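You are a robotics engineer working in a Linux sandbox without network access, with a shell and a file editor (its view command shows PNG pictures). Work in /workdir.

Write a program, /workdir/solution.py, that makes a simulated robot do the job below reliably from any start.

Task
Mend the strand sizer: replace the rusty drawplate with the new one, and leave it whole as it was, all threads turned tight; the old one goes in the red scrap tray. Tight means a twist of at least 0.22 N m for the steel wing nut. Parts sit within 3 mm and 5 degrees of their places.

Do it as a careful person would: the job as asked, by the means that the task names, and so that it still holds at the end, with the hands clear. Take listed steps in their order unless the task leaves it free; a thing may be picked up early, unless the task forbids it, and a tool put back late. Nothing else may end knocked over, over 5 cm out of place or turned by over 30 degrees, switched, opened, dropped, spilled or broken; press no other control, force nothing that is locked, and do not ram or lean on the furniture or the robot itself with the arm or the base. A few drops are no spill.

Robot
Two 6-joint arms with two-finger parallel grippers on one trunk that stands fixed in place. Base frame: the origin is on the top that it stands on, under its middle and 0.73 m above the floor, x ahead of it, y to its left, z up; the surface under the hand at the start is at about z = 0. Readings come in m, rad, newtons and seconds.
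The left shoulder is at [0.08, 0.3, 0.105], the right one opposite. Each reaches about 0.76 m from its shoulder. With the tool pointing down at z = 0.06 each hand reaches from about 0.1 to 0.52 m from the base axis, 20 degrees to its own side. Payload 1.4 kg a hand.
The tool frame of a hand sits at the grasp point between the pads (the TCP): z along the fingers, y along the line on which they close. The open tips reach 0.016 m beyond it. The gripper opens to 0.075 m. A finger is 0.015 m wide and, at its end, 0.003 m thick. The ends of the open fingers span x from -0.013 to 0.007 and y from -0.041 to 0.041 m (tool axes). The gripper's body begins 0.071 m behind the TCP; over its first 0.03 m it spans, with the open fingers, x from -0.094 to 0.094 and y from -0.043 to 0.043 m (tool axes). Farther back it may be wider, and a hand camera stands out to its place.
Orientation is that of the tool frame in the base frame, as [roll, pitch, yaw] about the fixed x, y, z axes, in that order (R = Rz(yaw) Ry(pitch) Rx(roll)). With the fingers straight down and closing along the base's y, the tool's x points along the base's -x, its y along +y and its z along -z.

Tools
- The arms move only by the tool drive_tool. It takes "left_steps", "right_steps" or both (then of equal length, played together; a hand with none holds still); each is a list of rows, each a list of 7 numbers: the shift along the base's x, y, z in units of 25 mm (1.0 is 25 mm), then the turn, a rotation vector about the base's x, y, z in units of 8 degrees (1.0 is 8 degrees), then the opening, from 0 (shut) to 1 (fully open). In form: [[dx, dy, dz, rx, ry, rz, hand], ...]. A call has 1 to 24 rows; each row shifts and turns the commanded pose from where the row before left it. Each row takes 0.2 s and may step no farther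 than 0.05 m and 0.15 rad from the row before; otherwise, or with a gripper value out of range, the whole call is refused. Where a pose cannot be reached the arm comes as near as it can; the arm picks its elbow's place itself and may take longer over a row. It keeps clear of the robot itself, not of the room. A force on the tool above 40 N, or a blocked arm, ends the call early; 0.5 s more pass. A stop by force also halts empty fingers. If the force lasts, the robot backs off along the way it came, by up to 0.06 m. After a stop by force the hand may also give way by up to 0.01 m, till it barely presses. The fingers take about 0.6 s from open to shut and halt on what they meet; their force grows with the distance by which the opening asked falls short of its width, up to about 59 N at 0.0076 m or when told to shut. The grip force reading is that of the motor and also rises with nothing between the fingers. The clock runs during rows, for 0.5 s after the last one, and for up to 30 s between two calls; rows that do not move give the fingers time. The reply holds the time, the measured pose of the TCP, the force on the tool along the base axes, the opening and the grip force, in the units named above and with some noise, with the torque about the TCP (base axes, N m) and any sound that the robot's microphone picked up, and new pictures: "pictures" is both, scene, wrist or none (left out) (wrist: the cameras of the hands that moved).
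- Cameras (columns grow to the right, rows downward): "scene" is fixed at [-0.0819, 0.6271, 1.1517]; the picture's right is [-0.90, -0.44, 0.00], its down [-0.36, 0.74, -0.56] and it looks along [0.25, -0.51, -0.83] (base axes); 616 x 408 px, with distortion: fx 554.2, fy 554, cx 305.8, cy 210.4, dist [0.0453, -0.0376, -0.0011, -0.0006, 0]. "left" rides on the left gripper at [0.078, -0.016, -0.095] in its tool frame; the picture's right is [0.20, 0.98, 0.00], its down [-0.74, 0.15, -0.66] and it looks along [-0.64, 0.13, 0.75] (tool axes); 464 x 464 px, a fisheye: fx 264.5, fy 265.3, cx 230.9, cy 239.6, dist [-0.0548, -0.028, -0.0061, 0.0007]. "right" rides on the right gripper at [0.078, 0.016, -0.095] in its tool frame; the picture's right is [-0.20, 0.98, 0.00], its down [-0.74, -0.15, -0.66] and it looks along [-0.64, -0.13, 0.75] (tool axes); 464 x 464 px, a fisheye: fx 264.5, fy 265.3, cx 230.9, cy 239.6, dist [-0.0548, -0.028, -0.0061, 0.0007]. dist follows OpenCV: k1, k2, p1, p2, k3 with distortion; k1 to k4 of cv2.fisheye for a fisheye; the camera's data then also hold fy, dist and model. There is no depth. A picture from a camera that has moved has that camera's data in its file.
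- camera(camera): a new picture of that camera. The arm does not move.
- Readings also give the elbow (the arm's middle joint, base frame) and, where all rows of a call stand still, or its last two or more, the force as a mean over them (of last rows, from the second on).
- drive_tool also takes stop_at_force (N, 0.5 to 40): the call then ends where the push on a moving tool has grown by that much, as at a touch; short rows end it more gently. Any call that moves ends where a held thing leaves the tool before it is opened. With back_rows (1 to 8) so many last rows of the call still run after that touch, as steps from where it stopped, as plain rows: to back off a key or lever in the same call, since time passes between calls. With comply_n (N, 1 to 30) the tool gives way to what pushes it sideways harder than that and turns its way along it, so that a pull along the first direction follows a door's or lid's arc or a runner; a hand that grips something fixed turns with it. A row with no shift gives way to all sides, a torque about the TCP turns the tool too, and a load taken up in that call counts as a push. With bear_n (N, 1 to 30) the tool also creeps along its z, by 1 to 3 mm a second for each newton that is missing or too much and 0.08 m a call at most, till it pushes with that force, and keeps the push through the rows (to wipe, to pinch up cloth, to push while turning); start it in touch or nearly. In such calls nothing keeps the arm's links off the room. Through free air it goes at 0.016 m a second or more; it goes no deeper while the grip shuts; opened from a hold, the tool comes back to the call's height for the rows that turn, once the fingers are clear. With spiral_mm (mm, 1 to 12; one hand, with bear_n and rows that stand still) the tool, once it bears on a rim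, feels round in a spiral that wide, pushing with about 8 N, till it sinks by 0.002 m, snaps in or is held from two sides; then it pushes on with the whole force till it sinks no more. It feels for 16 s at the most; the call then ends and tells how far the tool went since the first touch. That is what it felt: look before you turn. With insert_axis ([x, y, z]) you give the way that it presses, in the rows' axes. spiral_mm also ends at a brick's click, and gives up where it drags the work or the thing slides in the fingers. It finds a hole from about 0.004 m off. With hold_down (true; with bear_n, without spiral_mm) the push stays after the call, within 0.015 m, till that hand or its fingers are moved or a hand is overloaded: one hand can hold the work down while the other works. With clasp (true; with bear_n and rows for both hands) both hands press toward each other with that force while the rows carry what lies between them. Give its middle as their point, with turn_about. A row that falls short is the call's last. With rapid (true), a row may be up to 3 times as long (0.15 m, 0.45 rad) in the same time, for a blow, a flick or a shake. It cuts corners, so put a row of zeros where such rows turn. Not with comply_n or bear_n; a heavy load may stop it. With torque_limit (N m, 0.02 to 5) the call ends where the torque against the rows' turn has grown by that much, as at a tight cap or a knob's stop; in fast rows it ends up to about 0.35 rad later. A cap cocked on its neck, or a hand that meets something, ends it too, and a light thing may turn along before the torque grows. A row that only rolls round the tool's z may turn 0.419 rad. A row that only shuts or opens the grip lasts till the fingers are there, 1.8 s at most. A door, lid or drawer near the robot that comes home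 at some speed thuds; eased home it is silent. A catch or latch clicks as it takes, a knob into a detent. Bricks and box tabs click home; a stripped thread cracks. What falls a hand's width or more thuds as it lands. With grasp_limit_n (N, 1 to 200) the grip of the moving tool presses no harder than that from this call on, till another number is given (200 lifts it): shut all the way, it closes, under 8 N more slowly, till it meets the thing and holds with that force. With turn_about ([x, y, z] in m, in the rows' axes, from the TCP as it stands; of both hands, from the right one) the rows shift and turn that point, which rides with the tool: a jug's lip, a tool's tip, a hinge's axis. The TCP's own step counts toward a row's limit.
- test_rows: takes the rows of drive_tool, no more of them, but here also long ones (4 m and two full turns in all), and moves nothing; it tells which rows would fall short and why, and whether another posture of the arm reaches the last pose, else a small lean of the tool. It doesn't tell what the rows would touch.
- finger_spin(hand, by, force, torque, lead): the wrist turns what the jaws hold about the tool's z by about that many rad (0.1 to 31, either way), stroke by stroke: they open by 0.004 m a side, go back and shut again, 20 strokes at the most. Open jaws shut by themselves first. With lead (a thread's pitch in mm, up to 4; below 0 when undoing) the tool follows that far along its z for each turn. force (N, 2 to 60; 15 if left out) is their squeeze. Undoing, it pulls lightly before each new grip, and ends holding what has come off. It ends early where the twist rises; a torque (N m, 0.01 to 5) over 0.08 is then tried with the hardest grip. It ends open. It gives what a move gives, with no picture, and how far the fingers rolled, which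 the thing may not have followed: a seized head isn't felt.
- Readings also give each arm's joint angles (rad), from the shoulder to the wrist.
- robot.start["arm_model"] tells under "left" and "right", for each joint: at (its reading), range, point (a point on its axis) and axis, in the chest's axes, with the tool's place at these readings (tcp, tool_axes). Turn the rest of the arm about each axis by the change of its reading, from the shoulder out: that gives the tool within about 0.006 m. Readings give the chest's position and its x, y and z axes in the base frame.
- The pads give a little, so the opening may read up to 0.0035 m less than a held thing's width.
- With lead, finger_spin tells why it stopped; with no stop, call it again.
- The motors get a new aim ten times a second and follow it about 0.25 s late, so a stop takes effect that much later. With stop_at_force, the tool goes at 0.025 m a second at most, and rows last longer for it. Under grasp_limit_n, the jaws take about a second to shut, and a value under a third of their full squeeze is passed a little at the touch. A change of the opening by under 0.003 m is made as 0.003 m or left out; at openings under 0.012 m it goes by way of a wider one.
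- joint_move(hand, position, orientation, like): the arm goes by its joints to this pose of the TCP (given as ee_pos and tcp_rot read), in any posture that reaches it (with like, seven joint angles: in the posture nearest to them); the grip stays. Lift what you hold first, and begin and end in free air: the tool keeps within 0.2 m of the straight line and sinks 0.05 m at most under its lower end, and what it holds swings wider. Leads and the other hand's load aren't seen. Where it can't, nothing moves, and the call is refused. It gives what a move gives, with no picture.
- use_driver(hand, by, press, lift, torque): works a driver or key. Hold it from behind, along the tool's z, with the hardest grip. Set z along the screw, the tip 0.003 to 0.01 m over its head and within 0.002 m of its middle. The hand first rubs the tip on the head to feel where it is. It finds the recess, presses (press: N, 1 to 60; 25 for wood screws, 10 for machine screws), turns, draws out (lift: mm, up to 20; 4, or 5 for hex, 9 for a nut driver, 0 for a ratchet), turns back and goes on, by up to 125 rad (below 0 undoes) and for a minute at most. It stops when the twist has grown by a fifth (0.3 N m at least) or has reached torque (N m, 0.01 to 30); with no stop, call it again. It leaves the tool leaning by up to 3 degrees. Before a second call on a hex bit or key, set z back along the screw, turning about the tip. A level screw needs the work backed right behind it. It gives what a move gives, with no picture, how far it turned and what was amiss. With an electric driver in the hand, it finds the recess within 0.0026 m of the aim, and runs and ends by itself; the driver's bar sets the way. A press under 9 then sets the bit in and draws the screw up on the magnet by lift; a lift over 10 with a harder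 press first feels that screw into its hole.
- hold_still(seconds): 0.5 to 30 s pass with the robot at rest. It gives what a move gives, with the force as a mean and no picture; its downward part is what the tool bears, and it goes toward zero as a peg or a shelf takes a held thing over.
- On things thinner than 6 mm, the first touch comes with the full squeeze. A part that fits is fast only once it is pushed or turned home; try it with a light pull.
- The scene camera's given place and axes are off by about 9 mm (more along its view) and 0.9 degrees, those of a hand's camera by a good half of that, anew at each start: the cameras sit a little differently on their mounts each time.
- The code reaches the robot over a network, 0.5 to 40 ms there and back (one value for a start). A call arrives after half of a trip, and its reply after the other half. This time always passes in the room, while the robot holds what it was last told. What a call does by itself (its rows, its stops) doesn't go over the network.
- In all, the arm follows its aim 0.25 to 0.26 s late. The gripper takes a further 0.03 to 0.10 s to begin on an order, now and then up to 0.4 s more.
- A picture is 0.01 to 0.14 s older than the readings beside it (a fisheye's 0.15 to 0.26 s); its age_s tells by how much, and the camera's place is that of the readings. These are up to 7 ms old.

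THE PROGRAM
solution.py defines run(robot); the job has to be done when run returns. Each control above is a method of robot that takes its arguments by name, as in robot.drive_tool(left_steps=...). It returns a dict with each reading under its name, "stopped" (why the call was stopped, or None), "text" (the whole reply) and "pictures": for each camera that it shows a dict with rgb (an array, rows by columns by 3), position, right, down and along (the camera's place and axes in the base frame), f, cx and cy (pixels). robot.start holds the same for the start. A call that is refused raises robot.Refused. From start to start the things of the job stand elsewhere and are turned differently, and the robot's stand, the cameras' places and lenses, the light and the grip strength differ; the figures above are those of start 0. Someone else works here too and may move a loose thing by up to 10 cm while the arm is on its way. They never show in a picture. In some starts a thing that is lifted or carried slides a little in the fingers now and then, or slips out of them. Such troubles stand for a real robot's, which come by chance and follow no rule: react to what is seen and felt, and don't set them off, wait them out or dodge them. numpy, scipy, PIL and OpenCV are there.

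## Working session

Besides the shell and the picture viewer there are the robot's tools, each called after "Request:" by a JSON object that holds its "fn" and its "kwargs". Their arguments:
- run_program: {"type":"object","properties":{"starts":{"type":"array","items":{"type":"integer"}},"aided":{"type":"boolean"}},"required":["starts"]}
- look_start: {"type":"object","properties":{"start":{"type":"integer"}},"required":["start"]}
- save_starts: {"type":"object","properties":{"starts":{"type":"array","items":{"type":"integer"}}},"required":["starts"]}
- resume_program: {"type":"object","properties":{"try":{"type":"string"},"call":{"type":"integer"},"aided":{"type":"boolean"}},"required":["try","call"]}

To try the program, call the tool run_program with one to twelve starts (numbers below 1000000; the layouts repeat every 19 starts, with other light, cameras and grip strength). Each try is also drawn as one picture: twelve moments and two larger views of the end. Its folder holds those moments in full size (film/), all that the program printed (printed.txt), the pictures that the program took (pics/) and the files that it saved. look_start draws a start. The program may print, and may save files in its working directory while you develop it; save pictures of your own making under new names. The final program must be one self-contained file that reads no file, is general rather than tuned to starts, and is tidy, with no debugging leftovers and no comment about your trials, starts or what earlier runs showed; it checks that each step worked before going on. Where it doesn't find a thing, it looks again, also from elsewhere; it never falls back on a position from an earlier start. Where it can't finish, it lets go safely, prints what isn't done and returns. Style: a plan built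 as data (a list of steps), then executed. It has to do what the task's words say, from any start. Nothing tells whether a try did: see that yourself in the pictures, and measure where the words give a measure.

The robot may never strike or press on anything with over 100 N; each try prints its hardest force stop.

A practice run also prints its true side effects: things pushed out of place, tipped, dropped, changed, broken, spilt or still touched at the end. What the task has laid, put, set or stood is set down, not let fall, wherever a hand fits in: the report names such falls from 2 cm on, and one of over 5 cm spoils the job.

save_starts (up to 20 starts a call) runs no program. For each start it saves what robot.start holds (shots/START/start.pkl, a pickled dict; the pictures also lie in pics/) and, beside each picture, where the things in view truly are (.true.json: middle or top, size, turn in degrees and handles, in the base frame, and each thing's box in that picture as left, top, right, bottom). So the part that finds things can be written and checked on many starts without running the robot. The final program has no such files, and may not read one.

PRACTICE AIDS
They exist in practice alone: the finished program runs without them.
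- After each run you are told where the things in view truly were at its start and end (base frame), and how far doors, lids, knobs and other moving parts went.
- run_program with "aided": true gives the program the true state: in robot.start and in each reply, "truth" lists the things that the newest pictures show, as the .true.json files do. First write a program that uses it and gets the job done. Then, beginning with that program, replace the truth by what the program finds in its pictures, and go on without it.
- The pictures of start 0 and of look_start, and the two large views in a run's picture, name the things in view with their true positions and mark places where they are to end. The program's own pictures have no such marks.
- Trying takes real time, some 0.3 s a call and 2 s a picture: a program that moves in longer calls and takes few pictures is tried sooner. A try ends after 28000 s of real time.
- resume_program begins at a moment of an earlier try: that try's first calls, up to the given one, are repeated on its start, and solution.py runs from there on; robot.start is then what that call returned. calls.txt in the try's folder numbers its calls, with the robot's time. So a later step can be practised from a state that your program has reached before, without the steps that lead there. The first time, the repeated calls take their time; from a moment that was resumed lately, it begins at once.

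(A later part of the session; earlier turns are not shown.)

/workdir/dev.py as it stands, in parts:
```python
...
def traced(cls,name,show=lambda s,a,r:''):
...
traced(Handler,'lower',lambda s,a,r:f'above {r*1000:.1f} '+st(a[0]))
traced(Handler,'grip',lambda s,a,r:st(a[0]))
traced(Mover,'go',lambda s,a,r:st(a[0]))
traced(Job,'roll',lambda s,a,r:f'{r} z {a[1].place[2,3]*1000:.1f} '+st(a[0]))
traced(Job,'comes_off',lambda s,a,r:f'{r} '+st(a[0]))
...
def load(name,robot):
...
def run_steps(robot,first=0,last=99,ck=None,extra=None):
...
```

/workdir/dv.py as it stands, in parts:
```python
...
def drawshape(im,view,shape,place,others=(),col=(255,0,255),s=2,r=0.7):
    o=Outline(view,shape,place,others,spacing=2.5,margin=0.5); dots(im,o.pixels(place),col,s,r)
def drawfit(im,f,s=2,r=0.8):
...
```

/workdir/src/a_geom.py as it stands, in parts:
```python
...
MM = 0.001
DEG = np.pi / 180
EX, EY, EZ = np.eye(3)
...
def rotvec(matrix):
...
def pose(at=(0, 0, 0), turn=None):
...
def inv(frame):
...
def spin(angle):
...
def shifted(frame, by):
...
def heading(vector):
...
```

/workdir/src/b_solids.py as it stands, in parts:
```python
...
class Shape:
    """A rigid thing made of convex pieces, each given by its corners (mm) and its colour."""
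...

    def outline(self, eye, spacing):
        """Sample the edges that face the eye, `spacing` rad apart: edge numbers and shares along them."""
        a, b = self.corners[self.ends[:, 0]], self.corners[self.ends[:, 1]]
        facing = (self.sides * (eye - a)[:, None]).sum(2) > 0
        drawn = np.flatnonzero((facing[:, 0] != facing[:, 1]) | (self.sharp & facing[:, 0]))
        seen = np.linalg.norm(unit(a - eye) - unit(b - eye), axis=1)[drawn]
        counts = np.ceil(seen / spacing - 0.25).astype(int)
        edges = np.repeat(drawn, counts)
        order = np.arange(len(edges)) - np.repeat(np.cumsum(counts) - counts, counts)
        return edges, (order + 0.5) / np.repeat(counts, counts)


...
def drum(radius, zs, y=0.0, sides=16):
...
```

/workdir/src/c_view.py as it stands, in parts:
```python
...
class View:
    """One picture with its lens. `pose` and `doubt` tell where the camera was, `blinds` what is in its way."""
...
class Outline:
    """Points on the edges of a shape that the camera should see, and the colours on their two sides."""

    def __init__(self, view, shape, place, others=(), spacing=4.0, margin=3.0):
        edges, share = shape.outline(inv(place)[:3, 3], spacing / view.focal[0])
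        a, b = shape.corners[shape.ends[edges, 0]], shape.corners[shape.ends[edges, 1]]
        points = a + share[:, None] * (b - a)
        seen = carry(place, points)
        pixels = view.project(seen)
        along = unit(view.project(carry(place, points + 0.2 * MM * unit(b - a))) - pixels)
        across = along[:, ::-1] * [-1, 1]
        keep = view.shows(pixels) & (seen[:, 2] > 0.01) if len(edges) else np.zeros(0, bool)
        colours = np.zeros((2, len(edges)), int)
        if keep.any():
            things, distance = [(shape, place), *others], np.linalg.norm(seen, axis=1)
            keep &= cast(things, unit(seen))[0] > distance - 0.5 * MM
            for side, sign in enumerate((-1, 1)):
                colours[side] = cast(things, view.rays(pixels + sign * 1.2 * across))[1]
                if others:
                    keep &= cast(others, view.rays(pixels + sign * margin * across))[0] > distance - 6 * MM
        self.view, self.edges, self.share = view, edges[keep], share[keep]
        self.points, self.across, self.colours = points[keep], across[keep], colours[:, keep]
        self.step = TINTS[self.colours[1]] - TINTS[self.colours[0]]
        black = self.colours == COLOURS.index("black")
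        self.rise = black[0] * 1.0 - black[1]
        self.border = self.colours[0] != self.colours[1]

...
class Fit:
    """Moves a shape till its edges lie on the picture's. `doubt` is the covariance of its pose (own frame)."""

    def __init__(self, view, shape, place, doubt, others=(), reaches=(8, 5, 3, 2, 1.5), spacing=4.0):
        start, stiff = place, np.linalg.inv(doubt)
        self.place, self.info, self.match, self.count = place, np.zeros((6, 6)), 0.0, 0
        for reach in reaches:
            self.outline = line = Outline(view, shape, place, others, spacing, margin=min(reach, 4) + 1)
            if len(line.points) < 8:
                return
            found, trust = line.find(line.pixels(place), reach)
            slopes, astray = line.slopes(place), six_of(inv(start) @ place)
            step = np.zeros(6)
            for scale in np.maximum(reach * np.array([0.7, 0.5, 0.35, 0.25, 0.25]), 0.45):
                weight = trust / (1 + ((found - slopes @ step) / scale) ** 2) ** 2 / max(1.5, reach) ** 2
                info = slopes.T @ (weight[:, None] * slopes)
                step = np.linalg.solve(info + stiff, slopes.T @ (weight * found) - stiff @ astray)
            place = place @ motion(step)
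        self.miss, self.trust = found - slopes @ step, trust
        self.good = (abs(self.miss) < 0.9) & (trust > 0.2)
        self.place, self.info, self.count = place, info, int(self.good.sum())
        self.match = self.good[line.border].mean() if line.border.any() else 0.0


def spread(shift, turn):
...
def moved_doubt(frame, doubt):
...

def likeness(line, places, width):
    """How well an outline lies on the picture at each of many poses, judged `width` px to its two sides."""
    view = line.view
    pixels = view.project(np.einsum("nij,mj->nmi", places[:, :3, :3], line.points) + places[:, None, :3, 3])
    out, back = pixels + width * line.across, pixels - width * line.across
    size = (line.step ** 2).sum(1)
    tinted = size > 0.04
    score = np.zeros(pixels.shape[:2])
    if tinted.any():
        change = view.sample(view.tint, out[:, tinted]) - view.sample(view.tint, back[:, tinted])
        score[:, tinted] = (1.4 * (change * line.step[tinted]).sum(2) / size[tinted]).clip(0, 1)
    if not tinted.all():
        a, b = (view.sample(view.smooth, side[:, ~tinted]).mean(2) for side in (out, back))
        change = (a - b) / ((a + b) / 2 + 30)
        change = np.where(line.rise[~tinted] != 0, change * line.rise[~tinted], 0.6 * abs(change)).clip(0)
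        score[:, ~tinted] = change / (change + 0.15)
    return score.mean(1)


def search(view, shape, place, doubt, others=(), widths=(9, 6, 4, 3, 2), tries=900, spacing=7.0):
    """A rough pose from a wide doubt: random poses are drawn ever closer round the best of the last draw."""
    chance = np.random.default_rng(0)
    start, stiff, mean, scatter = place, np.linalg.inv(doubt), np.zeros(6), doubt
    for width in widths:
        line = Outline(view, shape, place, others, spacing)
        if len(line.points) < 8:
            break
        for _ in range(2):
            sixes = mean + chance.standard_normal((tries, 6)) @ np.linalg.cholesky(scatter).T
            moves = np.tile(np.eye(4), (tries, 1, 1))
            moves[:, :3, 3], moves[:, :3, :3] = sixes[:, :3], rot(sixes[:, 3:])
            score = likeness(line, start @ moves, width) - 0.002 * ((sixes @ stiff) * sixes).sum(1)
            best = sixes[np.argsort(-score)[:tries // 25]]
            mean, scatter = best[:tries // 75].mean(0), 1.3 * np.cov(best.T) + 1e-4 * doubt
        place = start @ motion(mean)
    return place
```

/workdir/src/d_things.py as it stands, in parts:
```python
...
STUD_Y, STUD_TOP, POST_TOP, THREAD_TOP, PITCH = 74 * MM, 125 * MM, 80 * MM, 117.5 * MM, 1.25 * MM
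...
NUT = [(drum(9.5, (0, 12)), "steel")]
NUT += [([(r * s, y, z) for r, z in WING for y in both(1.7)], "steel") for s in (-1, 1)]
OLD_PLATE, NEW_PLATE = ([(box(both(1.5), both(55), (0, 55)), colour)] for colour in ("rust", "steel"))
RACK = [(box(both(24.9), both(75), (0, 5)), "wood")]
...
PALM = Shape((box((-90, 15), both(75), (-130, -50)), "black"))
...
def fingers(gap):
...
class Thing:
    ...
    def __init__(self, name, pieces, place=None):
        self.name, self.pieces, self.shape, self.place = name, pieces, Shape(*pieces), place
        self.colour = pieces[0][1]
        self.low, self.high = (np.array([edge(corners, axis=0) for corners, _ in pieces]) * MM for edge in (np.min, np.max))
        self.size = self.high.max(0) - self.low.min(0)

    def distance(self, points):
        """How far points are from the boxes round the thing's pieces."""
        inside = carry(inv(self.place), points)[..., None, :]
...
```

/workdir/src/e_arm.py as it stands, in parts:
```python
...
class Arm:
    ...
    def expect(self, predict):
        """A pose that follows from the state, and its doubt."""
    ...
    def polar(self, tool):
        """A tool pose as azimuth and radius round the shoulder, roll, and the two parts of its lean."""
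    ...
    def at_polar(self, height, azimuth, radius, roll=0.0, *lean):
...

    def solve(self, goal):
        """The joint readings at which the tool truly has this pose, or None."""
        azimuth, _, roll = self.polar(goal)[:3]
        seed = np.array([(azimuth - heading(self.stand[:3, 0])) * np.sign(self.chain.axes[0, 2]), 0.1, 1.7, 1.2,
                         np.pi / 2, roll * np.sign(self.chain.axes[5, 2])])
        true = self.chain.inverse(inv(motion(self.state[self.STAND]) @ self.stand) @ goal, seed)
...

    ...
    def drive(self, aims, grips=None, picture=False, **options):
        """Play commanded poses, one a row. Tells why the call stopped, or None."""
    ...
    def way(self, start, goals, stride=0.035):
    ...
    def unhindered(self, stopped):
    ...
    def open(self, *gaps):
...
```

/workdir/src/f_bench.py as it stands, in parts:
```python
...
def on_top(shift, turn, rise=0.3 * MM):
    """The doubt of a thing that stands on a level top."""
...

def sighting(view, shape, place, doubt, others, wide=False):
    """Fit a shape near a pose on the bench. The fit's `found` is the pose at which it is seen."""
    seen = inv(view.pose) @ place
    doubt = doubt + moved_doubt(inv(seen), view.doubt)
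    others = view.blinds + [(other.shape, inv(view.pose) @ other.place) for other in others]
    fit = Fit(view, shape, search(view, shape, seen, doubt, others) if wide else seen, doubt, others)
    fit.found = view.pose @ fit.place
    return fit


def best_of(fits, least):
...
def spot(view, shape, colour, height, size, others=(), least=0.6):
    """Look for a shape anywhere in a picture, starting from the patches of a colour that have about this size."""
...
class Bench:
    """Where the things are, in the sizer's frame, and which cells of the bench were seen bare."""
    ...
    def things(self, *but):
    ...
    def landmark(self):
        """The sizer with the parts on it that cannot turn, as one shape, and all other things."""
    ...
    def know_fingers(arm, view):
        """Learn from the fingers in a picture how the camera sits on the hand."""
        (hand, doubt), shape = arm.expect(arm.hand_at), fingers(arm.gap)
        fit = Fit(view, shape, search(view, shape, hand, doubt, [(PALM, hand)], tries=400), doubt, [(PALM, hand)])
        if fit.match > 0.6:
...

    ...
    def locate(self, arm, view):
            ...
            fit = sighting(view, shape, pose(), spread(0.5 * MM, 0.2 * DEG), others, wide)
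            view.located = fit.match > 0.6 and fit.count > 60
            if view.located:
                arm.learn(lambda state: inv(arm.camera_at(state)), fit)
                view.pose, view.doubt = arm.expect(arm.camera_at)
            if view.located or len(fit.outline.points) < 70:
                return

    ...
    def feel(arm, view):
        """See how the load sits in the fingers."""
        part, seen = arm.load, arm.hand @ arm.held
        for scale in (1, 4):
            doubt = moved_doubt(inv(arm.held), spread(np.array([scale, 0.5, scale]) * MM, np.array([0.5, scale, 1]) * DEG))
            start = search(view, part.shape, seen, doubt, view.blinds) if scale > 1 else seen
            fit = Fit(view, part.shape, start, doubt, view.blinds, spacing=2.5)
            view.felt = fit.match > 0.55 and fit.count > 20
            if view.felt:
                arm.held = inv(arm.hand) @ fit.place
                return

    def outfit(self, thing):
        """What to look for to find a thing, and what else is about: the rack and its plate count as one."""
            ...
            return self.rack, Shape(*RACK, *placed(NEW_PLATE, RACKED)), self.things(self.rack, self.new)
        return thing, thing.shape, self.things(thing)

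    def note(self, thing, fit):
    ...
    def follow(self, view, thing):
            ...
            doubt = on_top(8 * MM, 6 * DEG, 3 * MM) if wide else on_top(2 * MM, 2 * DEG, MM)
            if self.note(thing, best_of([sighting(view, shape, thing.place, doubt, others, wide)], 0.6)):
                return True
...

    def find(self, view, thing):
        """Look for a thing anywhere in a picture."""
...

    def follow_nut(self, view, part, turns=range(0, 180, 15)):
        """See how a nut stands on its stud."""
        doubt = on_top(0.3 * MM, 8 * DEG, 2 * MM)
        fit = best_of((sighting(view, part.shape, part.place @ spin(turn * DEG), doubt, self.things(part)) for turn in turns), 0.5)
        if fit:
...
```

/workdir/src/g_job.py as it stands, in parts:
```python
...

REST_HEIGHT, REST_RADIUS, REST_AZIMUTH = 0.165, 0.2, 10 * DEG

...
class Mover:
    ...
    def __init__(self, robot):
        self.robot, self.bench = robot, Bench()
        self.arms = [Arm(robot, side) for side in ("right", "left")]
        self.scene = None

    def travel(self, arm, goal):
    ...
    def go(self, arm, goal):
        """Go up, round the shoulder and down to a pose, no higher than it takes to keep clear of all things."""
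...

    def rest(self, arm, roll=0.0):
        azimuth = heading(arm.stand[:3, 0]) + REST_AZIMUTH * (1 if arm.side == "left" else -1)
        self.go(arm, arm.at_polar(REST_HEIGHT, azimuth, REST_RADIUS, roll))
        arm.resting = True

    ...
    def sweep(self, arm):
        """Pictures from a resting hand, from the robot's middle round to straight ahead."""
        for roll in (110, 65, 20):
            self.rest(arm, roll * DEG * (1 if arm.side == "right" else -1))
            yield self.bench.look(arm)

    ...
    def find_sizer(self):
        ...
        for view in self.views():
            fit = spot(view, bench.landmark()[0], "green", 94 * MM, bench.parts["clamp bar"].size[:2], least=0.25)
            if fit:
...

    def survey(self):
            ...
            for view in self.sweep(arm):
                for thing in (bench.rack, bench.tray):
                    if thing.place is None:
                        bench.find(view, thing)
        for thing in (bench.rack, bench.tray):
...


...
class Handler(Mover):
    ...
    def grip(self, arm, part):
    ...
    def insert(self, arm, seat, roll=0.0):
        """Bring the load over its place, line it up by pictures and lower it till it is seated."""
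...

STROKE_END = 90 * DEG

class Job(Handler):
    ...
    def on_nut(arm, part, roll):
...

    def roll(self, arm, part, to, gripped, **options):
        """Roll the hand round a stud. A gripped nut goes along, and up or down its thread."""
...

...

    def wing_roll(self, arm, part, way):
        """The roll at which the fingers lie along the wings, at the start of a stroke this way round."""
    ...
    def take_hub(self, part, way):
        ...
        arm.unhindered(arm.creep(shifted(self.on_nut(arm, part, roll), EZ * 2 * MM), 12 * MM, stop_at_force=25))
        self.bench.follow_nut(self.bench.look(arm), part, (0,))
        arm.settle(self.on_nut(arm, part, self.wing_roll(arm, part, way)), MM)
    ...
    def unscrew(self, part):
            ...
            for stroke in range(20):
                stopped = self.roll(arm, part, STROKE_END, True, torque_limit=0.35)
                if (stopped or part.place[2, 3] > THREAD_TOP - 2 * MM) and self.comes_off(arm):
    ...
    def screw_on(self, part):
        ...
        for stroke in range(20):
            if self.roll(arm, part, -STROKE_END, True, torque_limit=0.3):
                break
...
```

View /workdir/tmp/a.png

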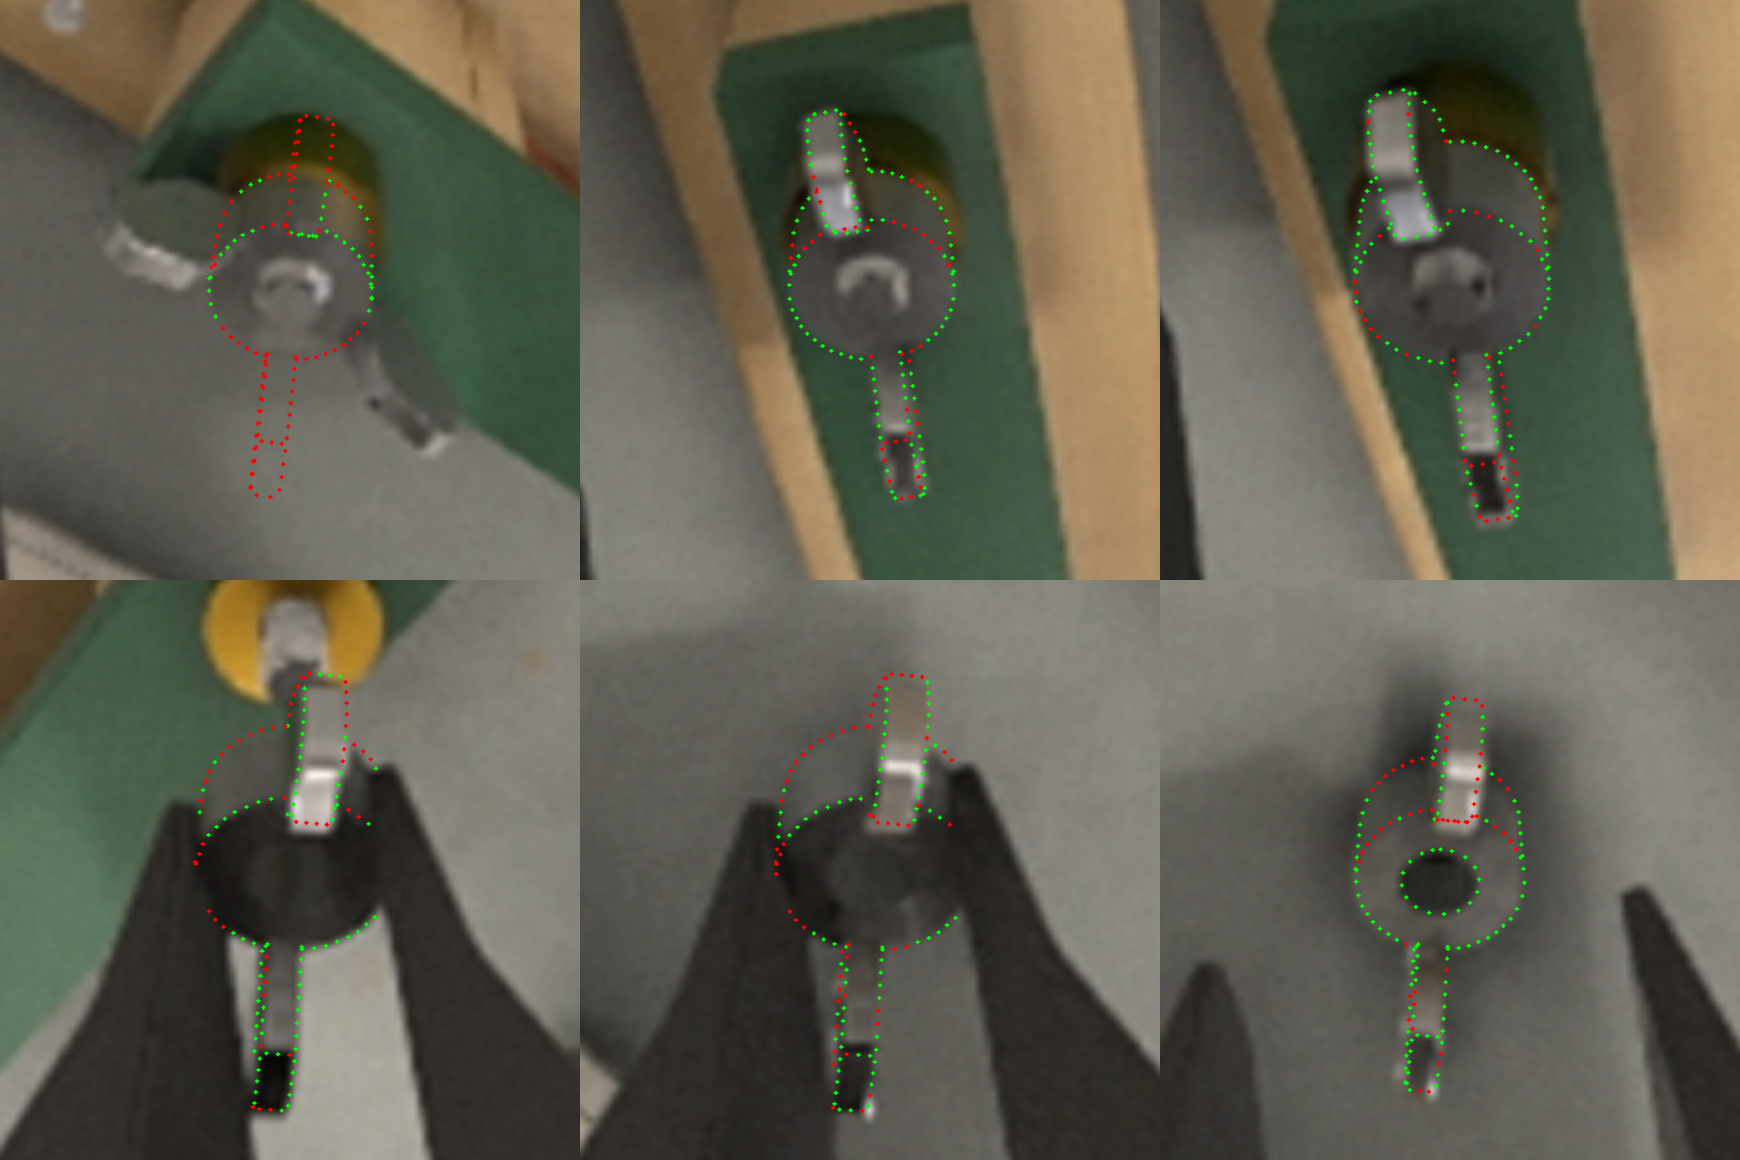

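```bash
cd /workdir && python3 - <<'E'
def sub(p,a,b,cnt=1):
    s=open(p).read();assert s.count(a)>=1,(p,a);open(p,'w').write(s.replace(a,b))
c='src/c_view.py'
sub('src/b_solids.py','''    def outline(self, eye, spacing):
        """Sample the edges that face the eye, `spacing` rad apart: edge numbers and shares along them."""''','''    def outline(self, eye, spacing, most):
        """Sample the edges that face the eye, at least `spacing` rad apart: edge numbers and shares along them."""''')
sub('src/b_solids.py','''counts = np.ceil(seen / spacing - 0.25).astype(int)''','''counts = np.ceil(seen / max(spacing, seen.sum() / most) - 0.25).astype(int)''')
sub(c,'''others=(), spacing=4.0, margin=3.0):
        edges, share = shape.outline(inv(place)[:3, 3], spacing / view.focal[0])''','''others=(), most=1000, margin=3.0):
        edges, share = shape.outline(inv(place)[:3, 3], 2.5 / view.focal[0], most)''')
sub(c,'''reaches=(8, 5, 3, 2, 1.5), spacing=4.0):''','''reaches=(8, 5, 3, 2, 1.5)):''')
sub(c,'''Outline(view, shape, place, others, spacing, margin=min(reach, 4) + 1)''','''Outline(view, shape, place, others, margin=min(reach, 4) + 1)''')
sub(c,'''def likeness(line, places, width):
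    """How well an outline lies on the picture at each of many poses, judged `width` px to its two sides."""''','''def likeness(line, places):
    """How well an outline lies on the picture at each of many poses; the closer the poses, the finer the test."""''')
sub(c,'''    out, back = pixels + width''','''    width = np.clip(0.5 * (pixels * line.across).sum(2).std(0).mean(), 1.5, 9)
    out, back = pixels + width''')
sub(c,'''others=(), widths=(9, 6, 4, 3, 2), tries=900, spacing=7.0):''','''others=(), rounds=5, tries=900):''')
sub(c,'''    for width in widths:
        line = Outline(view, shape, place, others, spacing)''','''    for _ in range(rounds):
        line = Outline(view, shape, place, others, most=400)''')
sub(c,'''likeness(line, start @ moves, width)''','''likeness(line, start @ moves)''')
sub('dv.py','spacing=2.5,margin','margin')
sub('src/d_things.py','''OLD_PLATE, NEW''','''BORE = [(drum(4.4, (11, 12.1)), "black")]
OLD_PLATE, NEW''')
f='src/f_bench.py'
sub(f,'''    fit = Fit(view, shape, search(view, shape, seen, doubt, others) if wide else seen, doubt, others)
''','''    fit = match(view, shape, seen, doubt, others, wide)
''')
sub(f,'''def sighting(view''','''def match(view, shape, seen, doubt, others, wide):
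    """Fit a shape near a pose in the camera's frame. On a small shape, edges are sought close by only."""
    reaches = (8, 5, 3, 2, 1.5) if np.ptp(shape.corners, axis=0).max() > 0.06 else (4, 3, 2, 1.5)
    return Fit(view, shape, search(view, shape, seen, doubt, others) if wide else seen, doubt, others, reaches)


def sighting(view''')
sub(f,'''        (hand, doubt), shape = arm.expect(arm.hand_at), fingers(arm.gap)
        fit = Fit(view, shape, search(view, shape, hand, doubt, [(PALM, hand)], tries=400), doubt, [(PALM, hand)])''','''        hand, doubt = arm.expect(arm.hand_at)
        fit = match(view, fingers(arm.gap), hand, doubt, [(PALM, hand)], np.trace(doubt[:3, :3]) > (2 * MM) ** 2)''')
sub(f,'''fit.count > 60
''','''fit.count > 80
''')
sub(f,'''len(fit.outline.points) < 70''','''len(fit.outline.points) < 100''')
s=open(f).read();a=s.index('        part, seen = arm.load, arm.hand @ arm.held');b=s.index('    def outfit')
s=s[:a]+'''        part, seen = arm.load, arm.hand @ arm.held
        for scale in (1, 4):
            doubt = spread(np.array([scale, 0.5, scale]) * MM, np.array([0.5, scale, 4 if part.round else 1]) * DEG)
            fit = best_of((match(view, part.shape, seen @ spin(turn), moved_doubt(inv(arm.held), doubt), view.blinds, scale > 1)
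                           for turn in part.wobble), part.likeness)
            view.felt = fit is not None
            if fit:
                arm.held = inv(arm.hand) @ fit.place
                return

'''+s[b:]
s=s.replace('''        return thing, thing.shape, self.things(thing)''','''        return thing, Shape(*NUT, *BORE) if thing.pieces is NUT else thing.shape, self.things(thing)''')
s=s.replace('''            if self.note(thing, best_of([sighting(view, shape, thing.place, doubt, others, wide)], 0.6)):''','''            fits = (sighting(view, shape, thing.place @ spin(turn), doubt, others, wide) for turn in thing.wobble)
            if self.note(thing, best_of(fits, thing.likeness)):''')
s=s.replace('''turns=range(0, 180, 15)''','''turns=range(0, 180, 10)''').replace('''for turn in turns), 0.5)''','''for turn in turns), part.likeness)''').replace('on_top(0.3 * MM, 8 * DEG, 2 * MM)','on_top(0.3 * MM, 5 * DEG, 2 * MM)')
open(f,'w').write(s)
sub('src/d_things.py','''        self.size = self.high.max(0) - self.low.min(0)
''','''        self.size = self.high.max(0) - self.low.min(0)
        # A nut mirrors what is round it and has thin wings: less of it shows, and only at the right turn.
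        self.likeness, self.wobble = (0.42, np.arange(-20, 21, 10) * DEG) if pieces is NUT else (0.6, [0])
''')
g='src/g_job.py'
sub(g,'''for side in ("right", "left")]''','''for side in ("left", "right")]''')
sub(g,'''    def rest(self, arm, roll=0.0):
        azimuth = heading(arm.stand[:3, 0]) + REST_AZIMUTH * (1 if arm.side == "left" else -1)
        self.go(arm, arm.at_polar(REST_HEIGHT, azimuth, REST_RADIUS, roll))
''','''    def rest(self, arm):
        self.go(arm, arm.drawn_in(REST_HEIGHT, -10 * DEG, 0))
''')
sub(g,'''REST_HEIGHT, REST_RADIUS, REST_AZIMUTH = 0.165, 0.2, 10 * DEG''','''REST_HEIGHT, VIEW_HEIGHT = 0.165, 0.185''')
sub(g,'''        """Pictures from a resting hand, from the robot's middle round to straight ahead."""
        for roll in (110, 65, 20):
            self.rest(arm, roll * DEG * (1 if arm.side == "right" else -1))
''','''        """Pictures from a raised hand, from the robot's middle round to the hand's own side."""
        for roll in (45, -25, -90):
            self.travel(arm, arm.drawn_in(VIEW_HEIGHT, 45 * DEG, roll * DEG))
''')
sub('src/e_arm.py','''    def solve(self, goal):''','''    def drawn_in(self, height, azimuth, roll):
        """A pose close to the shoulder; azimuth and roll count toward the robot's middle."""
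        inward = 1 if self.side == "right" else -1
        return self.at_polar(height, heading(self.stand[:3, 0]) + inward * azimuth, 0.2, inward * roll)

    def solve(self, goal):''')
sub(g,'''                for thing in (bench.rack, bench.tray):
                    if thing.place is None:
                        bench.find(view, thing)''','''                bench.find(view, bench.rack if arm.side == "right" else bench.tray)''')
s=open(g).read();a=s.index('    def roll(self');b=s.index('    def wing_roll')
s=s[:a]+'''    def rolling(self, arm, part, to, lead=0.0):
        """The commands that roll the hand round a stud, rising by `lead` for each rad."""
        start = arm.polar(arm.tool)[2]
        rolls = np.linspace(start, to, 1 + int(np.ceil(abs(to - start) / 0.402)))[1:]
        return arm.way(arm.aim, [shifted(self.on_nut(arm, part, roll), EZ * lead * (roll - start)) for roll in rolls])

    def stroke(self, arm, part, to, limit):
        """Turn a gripped nut along its thread. Tells why the turn stopped short, or None."""
        start, lead = arm.polar(arm.tool)[2], PITCH / (2 * np.pi)
        stopped = arm.drive(self.rolling(arm, part, to, lead), torque_limit=limit)
        turned = arm.polar(arm.tool)[2] - start
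        part.place = shifted(part.place @ spin(turned), EZ * lead * turned)
        return stopped

    def regrip(self, arm, part, roll):
        """Open wide, roll back over the wings and take the hub again."""
        aims = [arm.aim] + self.rolling(arm, part, roll)
        arm.unhindered(arm.drive(aims, [WINGS_PASS / 0.075] * len(aims)))
        self.grip(arm, part)

'''+s[b:]
s=s.replace('self.roll(arm, part, STROKE_END, True, torque_limit=0.35)','self.stroke(arm, part, STROKE_END, 0.35)').replace('self.roll(arm, part, -STROKE_END, True, torque_limit=0.3)','self.stroke(arm, part, -STROKE_END, 0.3)')
s=s.replace('64 * MM','WINGS_PASS').replace('STROKE_END = 90 * DEG','STROKE_END, WINGS_PASS = 90 * DEG, 64 * MM').replace('part, (0,))','part, (-10, 0, 10))')
open(g,'w').write(s)
sub('dev.py',"traced(Job,'roll',","traced(Job,'stroke',")
sub('dev.py',"traced(Handler,'grip',lambda s,a,r:st(a[0]))\n","traced(Handler,'lift',lambda s,a,r:st(a[0]))\n")
E
cat > tmp/t1.py <<'E'
import sys; sys.path.insert(0,'/workdir')
from dv import *
from f_bench import *
import json,glob
for s in range(19):
    st=pickle.load(open(f'shots/{s}/start.pkl','rb'));t=json.load(open(glob.glob(f'shots/{s}/pics/*scene.true.json')[0]));t=t if isinstance(t,list) else t['things']
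    c=[x['centre'] for x in t if x['name']=='green clamp bar'][0]
    t0=time.time();v=View(st['pictures']['scene']);B=Bench();shape,oth=B.landmark()
    f=spot(v,shape,'green',.094,np.array([.034,.184]),least=.2)
    if f is None: print(s,'none');continue
    eye,seen=v.pose[:3,3],f.found[:3,3];P=eye+(seen-eye)*eye[2]/(eye[2]-seen[2])
    print(s,round(f.match,2),f.count,(P-[c[0],c[1],0])*1000,np.degrees(rotvec(f.found)),round(time.time()-t0,1))
E
python3 tmp/t1.py; cat > solution.py <<'E'
import sys; sys.path.insert(0,'/workdir')
import dev
def run(robot): dev.run_steps(robot,0,99)
E
python3 -c "import dev"
```

```text
0 0.67 243 [ 35.99 -23.44   0.  ] [-0.41 -0.68 -0.12] 0.9
1 0.84 463 [15.91 10.73  0.  ] [ 0.21 -0.47  0.3 ] 2.1
2 0.77 338 [ 4.85 25.64  0.  ] [ 0.85 -0.02  0.23] 1.5
3 0.79 394 [9.6  2.66 0.  ] [ 0.53 -0.38 -0.09] 1.5
4 0.78 440 [-33.24  -8.24   0.  ] [-0.2   0.25  0.68] 1.6
5 0.77 413 [ 6.81 12.81  0.  ] [ 0.41 -0.2  -0.2 ] 1.6
6 0.9 427 [  2.21 -10.24   0.  ] [ 0.09 -0.3  -0.4 ] 1.6
7 0.75 299 [6.7  1.45 0.  ] [ 0.24 -0.16  0.06] 0.9
8 0.88 404 [11.17 18.24  0.  ] [0.33 0.01 1.01] 0.8
9 0.63 315 [ 6.45 -0.36  0.  ] [-0.08  0.02  0.76] 0.9
10 0.79 296 [7.96 1.99 0.  ] [ 0.01  0.06 -0.02] 0.8
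11 0.59 331 [1.01 4.36 0.  ] [ 0.21 -0.28 -0.49] 1.0
12 0.84 418 [-21.97  -8.44   0.  ] [-0.18  0.68 -0.72] 0.9
13 0.83 392 [-1.52 12.85  0.  ] [0.22 0.39 0.94] 1.3
14 0.83 456 [  1.7  -11.76   0.  ] [-0.38 -0.11 -0.04] 2.4
15 0.75 367 [ 6.14 -5.27  0.  ] [-0.12 -0.24 -0.36] 1.6
16 0.75 375 [ 14.65 -12.43   0.  ] [-0.18 -0.66 -0.1 ] 1.7
17 0.61 305 [-5.85  3.14  0.  ] [-0.08  0.91 -0.2 ] 0.9
18 0.87 449 [-17.29 -10.07   0.  ] [-0.72  1.24 -0.43] 0.9
```

```bash
cd /workdir && sed -i 's/least=0.25)/least=0.4)/' src/g_job.py
```

```text
(no output)
```

Request:
{"fn": "run_program", "kwargs": {"starts": [3,11,2]}}

```text
start 3: the program ran to its end; ended at 425 s after 267 calls; force stops 0; side effects: sizer plate is still touched; picture: runs/018_start3/film.png
truly, at the start (base frame, m): new drawplate middle [0.23, -0.29, 0.034], turned -90.0 degrees; green clamp bar middle [0.23, -0.04, 0.088], turned -90.0 degrees; brass collar middle [0.23, 0.034, 0.103], turned -90.0 degrees; brass collar middle [0.23, -0.114, 0.103], turned -90.0 degrees; steel wing nut middle [0.23, 0.034, 0.122], turned -90.0 degrees; steel wing nut middle [0.23, -0.114, 0.122], turned -90.0 degrees; rusty drawplate middle [0.23, -0.04, 0.052], turned -90.0 degrees; sizer scrap top [0.25, 0.22, 0.004], turned -90.0 degrees; red scrap tray middle [0.25, 0.22, 0.015], turned -90.0 degrees; leaflet middle [0.49, -0.01, 0.133], turned -89.0 degrees; narrow key stave middle [0.335, 0.72, 0.073], turned 180.0 degrees
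truly, at the end (base frame, m): new drawplate middle [0.23, -0.04, 0.053], turned -90.0 degrees; green clamp bar middle [0.121, -0.041, 0.008], turned -90.0 degrees; brass collar middle [0.132, 0.133, 0.007], turned -89.0 degrees; brass collar middle [0.308, -0.221, 0.007], turned -180.0 degrees; steel wing nut middle [0.33, 0.031, 0.012], turned -89.0 degrees; steel wing nut middle [0.321, -0.111, 0.012], turned -119.0 degrees; rusty drawplate middle [0.231, 0.221, 0.005], turned -91.0 degrees; sizer scrap top [0.25, 0.22, 0.004], turned -90.0 degrees; red scrap tray middle [0.25, 0.22, 0.015], turned -90.0 degrees; leaflet middle [0.49, -0.01, 0.133], turned -89.0 degrees
   checkpoint 1 at call 21
   checkpoint 2 at call 87
   checkpoint 3 at call 153
/workdir/src/g_job.py:127: RuntimeWarning: invalid value encountered in arccos
  + np.arccos(-grasp[2, 2]) + 3 * abs(grasp[1, 3])
   checkpoint 4 at call 175
   checkpoint 5 at call 197
   checkpoint 6 at call 219
   checkpoint 7 at call 244
FAILED Trouble('the new plate stuck on its way down')

start 11: the program ran to its end; ended at 186 s after 88 calls; force stops 0; side effects: none; picture: runs/018_start11/film.png
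truly, at the start (base frame, m): new drawplate middle [0.18, -0.39, 0.034], turned -90.0 degrees; green clamp bar middle [0.18, -0.14, 0.088], turned -90.0 degrees; brass collar middle [0.18, -0.066, 0.103], turned -90.0 degrees; brass collar middle [0.18, -0.214, 0.103], turned -90.0 degrees; steel wing nut middle [0.18, -0.066, 0.122], turned -90.0 degrees; steel wing nut middle [0.18, -0.214, 0.122], turned -90.0 degrees; sizer scrap top [0.2, 0.12, 0.004], turned -90.0 degrees; leaflet middle [0.429, -0.275, 0.133], turned -82.0 degrees; red scrap tray middle [0.2, 0.12, 0.015], turned -90.0 degrees; narrow key stave middle [0.285, 0.62, 0.073], turned 180.0 degrees; narrow key stave middle [0.285, 0.715, 0.073], turned 180.0 degrees
truly, at the end (base frame, m): new drawplate middle [0.18, -0.39, 0.034], turned -90.0 degrees; green clamp bar middle [0.18, -0.14, 0.088], turned -90.0 degrees; brass collar middle [0.18, -0.066, 0.103], turned -90.0 degrees; brass collar middle [0.18, -0.214, 0.103], turned -90.0 degrees; steel wing nut middle [0.18, -0.066, 0.122], turned -90.0 degrees; steel wing nut middle [0.27, -0.29, 0.012], turned -150.0 degrees; sizer scrap top [0.2, 0.12, 0.004], turned -90.0 degrees; red scrap tray middle [0.2, 0.12, 0.015], turned -90.0 degrees; narrow key stave middle [0.285, 0.62, 0.073], turned 180.0 degrees; leaflet middle [0.429, -0.275, 0.133], turned -82.0 degrees; narrow key stave middle [0.285, 0.715, 0.073], turned 180.0 degrees
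   checkpoint 1 at call 21
   checkpoint 2 at call 85
FAILED Trouble('the left wing nut cannot be made out')

start 2: the program ran to its end; ended at 371 s after 230 calls; force stops 0; side effects: none; picture: runs/018_start2/film.png
truly, at the start (base frame, m): new drawplate middle [0.28, -0.19, 0.034], turned -90.0 degrees; green clamp bar middle [0.28, 0.06, 0.088], turned -90.0 degrees; brass collar middle [0.28, 0.134, 0.103], turned -90.0 degrees; brass collar middle [0.28, -0.014, 0.103], turned -90.0 degrees; steel wing nut middle [0.28, 0.134, 0.122], turned -90.0 degrees; steel wing nut middle [0.28, -0.014, 0.122], turned -90.0 degrees; rusty drawplate middle [0.28, 0.06, 0.052], turned -90.0 degrees; sizer scrap top [0.3, 0.32, 0.004], turned -90.0 degrees; red scrap tray middle [0.3, 0.32, 0.015], turned -90.0 degrees; leaflet middle [0.592, -0.07, 0.133], turned -71.0 degrees
truly, at the end (base frame, m): new drawplate middle [0.28, -0.19, 0.034], turned -90.0 degrees; green clamp bar middle [0.18, 0.061, 0.008], turned -90.0 degrees; brass collar middle [0.37, 0.06, 0.007], turned -90.0 degrees; brass collar middle [0.2, -0.11, 0.007], turned -63.0 degrees; steel wing nut middle [0.38, 0.152, 0.012], turned -60.0 degrees; steel wing nut middle [0.38, -0.071, 0.012], turned -119.0 degrees; rusty drawplate middle [0.398, 0.052, 0.015], turned -176.0 degrees; sizer scrap top [0.3, 0.32, 0.004], turned -90.0 degrees; red scrap tray middle [0.3, 0.32, 0.015], turned -90.0 degrees; leaflet middle [0.593, -0.07, 0.133], turned -72.0 degrees
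   checkpoint 1 at call 21
   checkpoint 2 at call 85
   checkpoint 3 at call 151
/workdir/src/g_job.py:127: RuntimeWarning: invalid value encountered in arccos
  + np.arccos(-grasp[2, 2]) + 3 * abs(grasp[1, 3])
   checkpoint 4 at call 172
   checkpoint 5 at call 195
   checkpoint 6 at call 219
FAILED Trouble('the left arm was stopped: stopped in row 7 (left hand): the held thing left the tool; the commanded pose is now the measured one')
```

```bash
cd /workdir; for d in runs/018*; do echo $d; ls -la --time-style=full-iso $d/ck1.pkl $d/end.pkl; grep -E '^==|^real' $d/out.txt; tail -8 $d/out.txt | cut -c1-200; done
```

```text
runs/018_start11
-rw-r--r-- 1 agent agent 324057 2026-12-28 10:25:49.584895065 +0000 runs/018_start11/ck1.pkl
-rw-r--r-- 1 agent agent 324231 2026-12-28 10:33:09.604173556 +0000 runs/018_start11/end.pkl
== 0 survey None call 0 t=0 real 0
== 1 unscrew right wing nut call 21 t=42.1 real 125
== 2 unscrew left wing nut call 85 t=181.2 real 552
real 565.1353509426117 cpu 26.63066887
    else: getattr(job,step)(*([job.bench.parts[name]] if name else []))
          ~~~~~~~~~~~~~~~~~^^^^^^^^^^^^^^^^^^^^^^^^^^^^^^^^^^^^^^^^^^^^
  File "/workdir/src/g_job.py", line 367, in unscrew
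    arm = self.take_hub(part, 1)
  File "/workdir/src/g_job.py", line 345, in take_hub
    raise Trouble(f"the {part.name} cannot be made out")
e_arm.Trouble: the left wing nut cannot be made out
real 565.1353509426117 cpu 26.63066887
runs/018_start2
-rw-r--r-- 1 agent agent 324064 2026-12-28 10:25:43.628193584 +0000 runs/018_start2/ck1.pkl
-rw-r--r-- 1 agent agent 324393 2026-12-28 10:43:03.280146895 +0000 runs/018_start2/end.pkl
== 0 survey None call 0 t=0 real 0
== 1 unscrew right wing nut call 21 t=40.1 real 119
== 2 unscrew left wing nut call 85 t=153.8 real 461
== 3 take_off left collar call 151 t=267.8 real 857
== 4 take_off right collar call 172 t=291.8 real 933
== 5 take_off clamp bar call 195 t=325.2 real 1030
== 6 scrap rusty plate call 219 t=357.5 real 1111
real 1158.6072659492493 cpu 44.182051889
    r=old(self,*a,**k);print(f'  {name} #{G["R"].n} t={G["R"].clock}',show(self,a,r));return r
  File "/workdir/src/g_job.py", line 46, in go
    arm.unhindered(arm.move(*leg, stride=0.026 if arm.load else 0.035))
    ~~~~~~~~~~~~~~^^^^^^^^^^^^^^^^^^^^^^^^^^^^^^^^^^^^^^^^^^^^^^^^^^^^^
  File "/workdir/src/e_arm.py", line 239, in unhindered
    raise Trouble(f"the {self.side} arm was stopped: {stopped}")
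e_arm.Trouble: the left arm was stopped: stopped in row 7 (left hand): the held thing left the tool; the commanded pose is now the measured one
real 1158.6072659492493 cpu 44.182051889
runs/018_start3
-rw-r--r-- 1 agent agent 324066 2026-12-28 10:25:50.090463159 +0000 runs/018_start3/ck1.pkl
-rw-r--r-- 1 agent agent 324403 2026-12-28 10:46:12.472138398 +0000 runs/018_start3/end.pkl
== 0 survey None call 0 t=0 real 0
== 1 unscrew right wing nut call 21 t=42.5 real 127
== 2 unscrew left wing nut call 87 t=151.9 real 452
== 3 take_off left collar call 153 t=273.5 real 872
== 4 take_off right collar call 175 t=297.7 real 945
== 5 take_off clamp bar call 197 t=330.4 real 1040
== 6 scrap rusty plate call 219 t=355.7 real 1119
== 7 put_on new plate call 244 t=394.6 real 1244
real 1349.1038753986359 cpu 50.164939699
          ~~~~~~~~~~~~~~~~~^^^^^^^^^^^^^^^^^^^^^^^^^^^^^^^^^^^^^^^^^^^^
  File "/workdir/src/g_job.py", line 276, in put_on
    self.insert(arm, part.home)
    ~~~~~~~~~~~^^^^^^^^^^^^^^^^
  File "/workdir/src/g_job.py", line 261, in insert
    raise Trouble(f"the {part.name} stuck on its way down")
e_arm.Trouble: the new plate stuck on its way down
real 1349.1038753986359 cpu 50.164939699
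```

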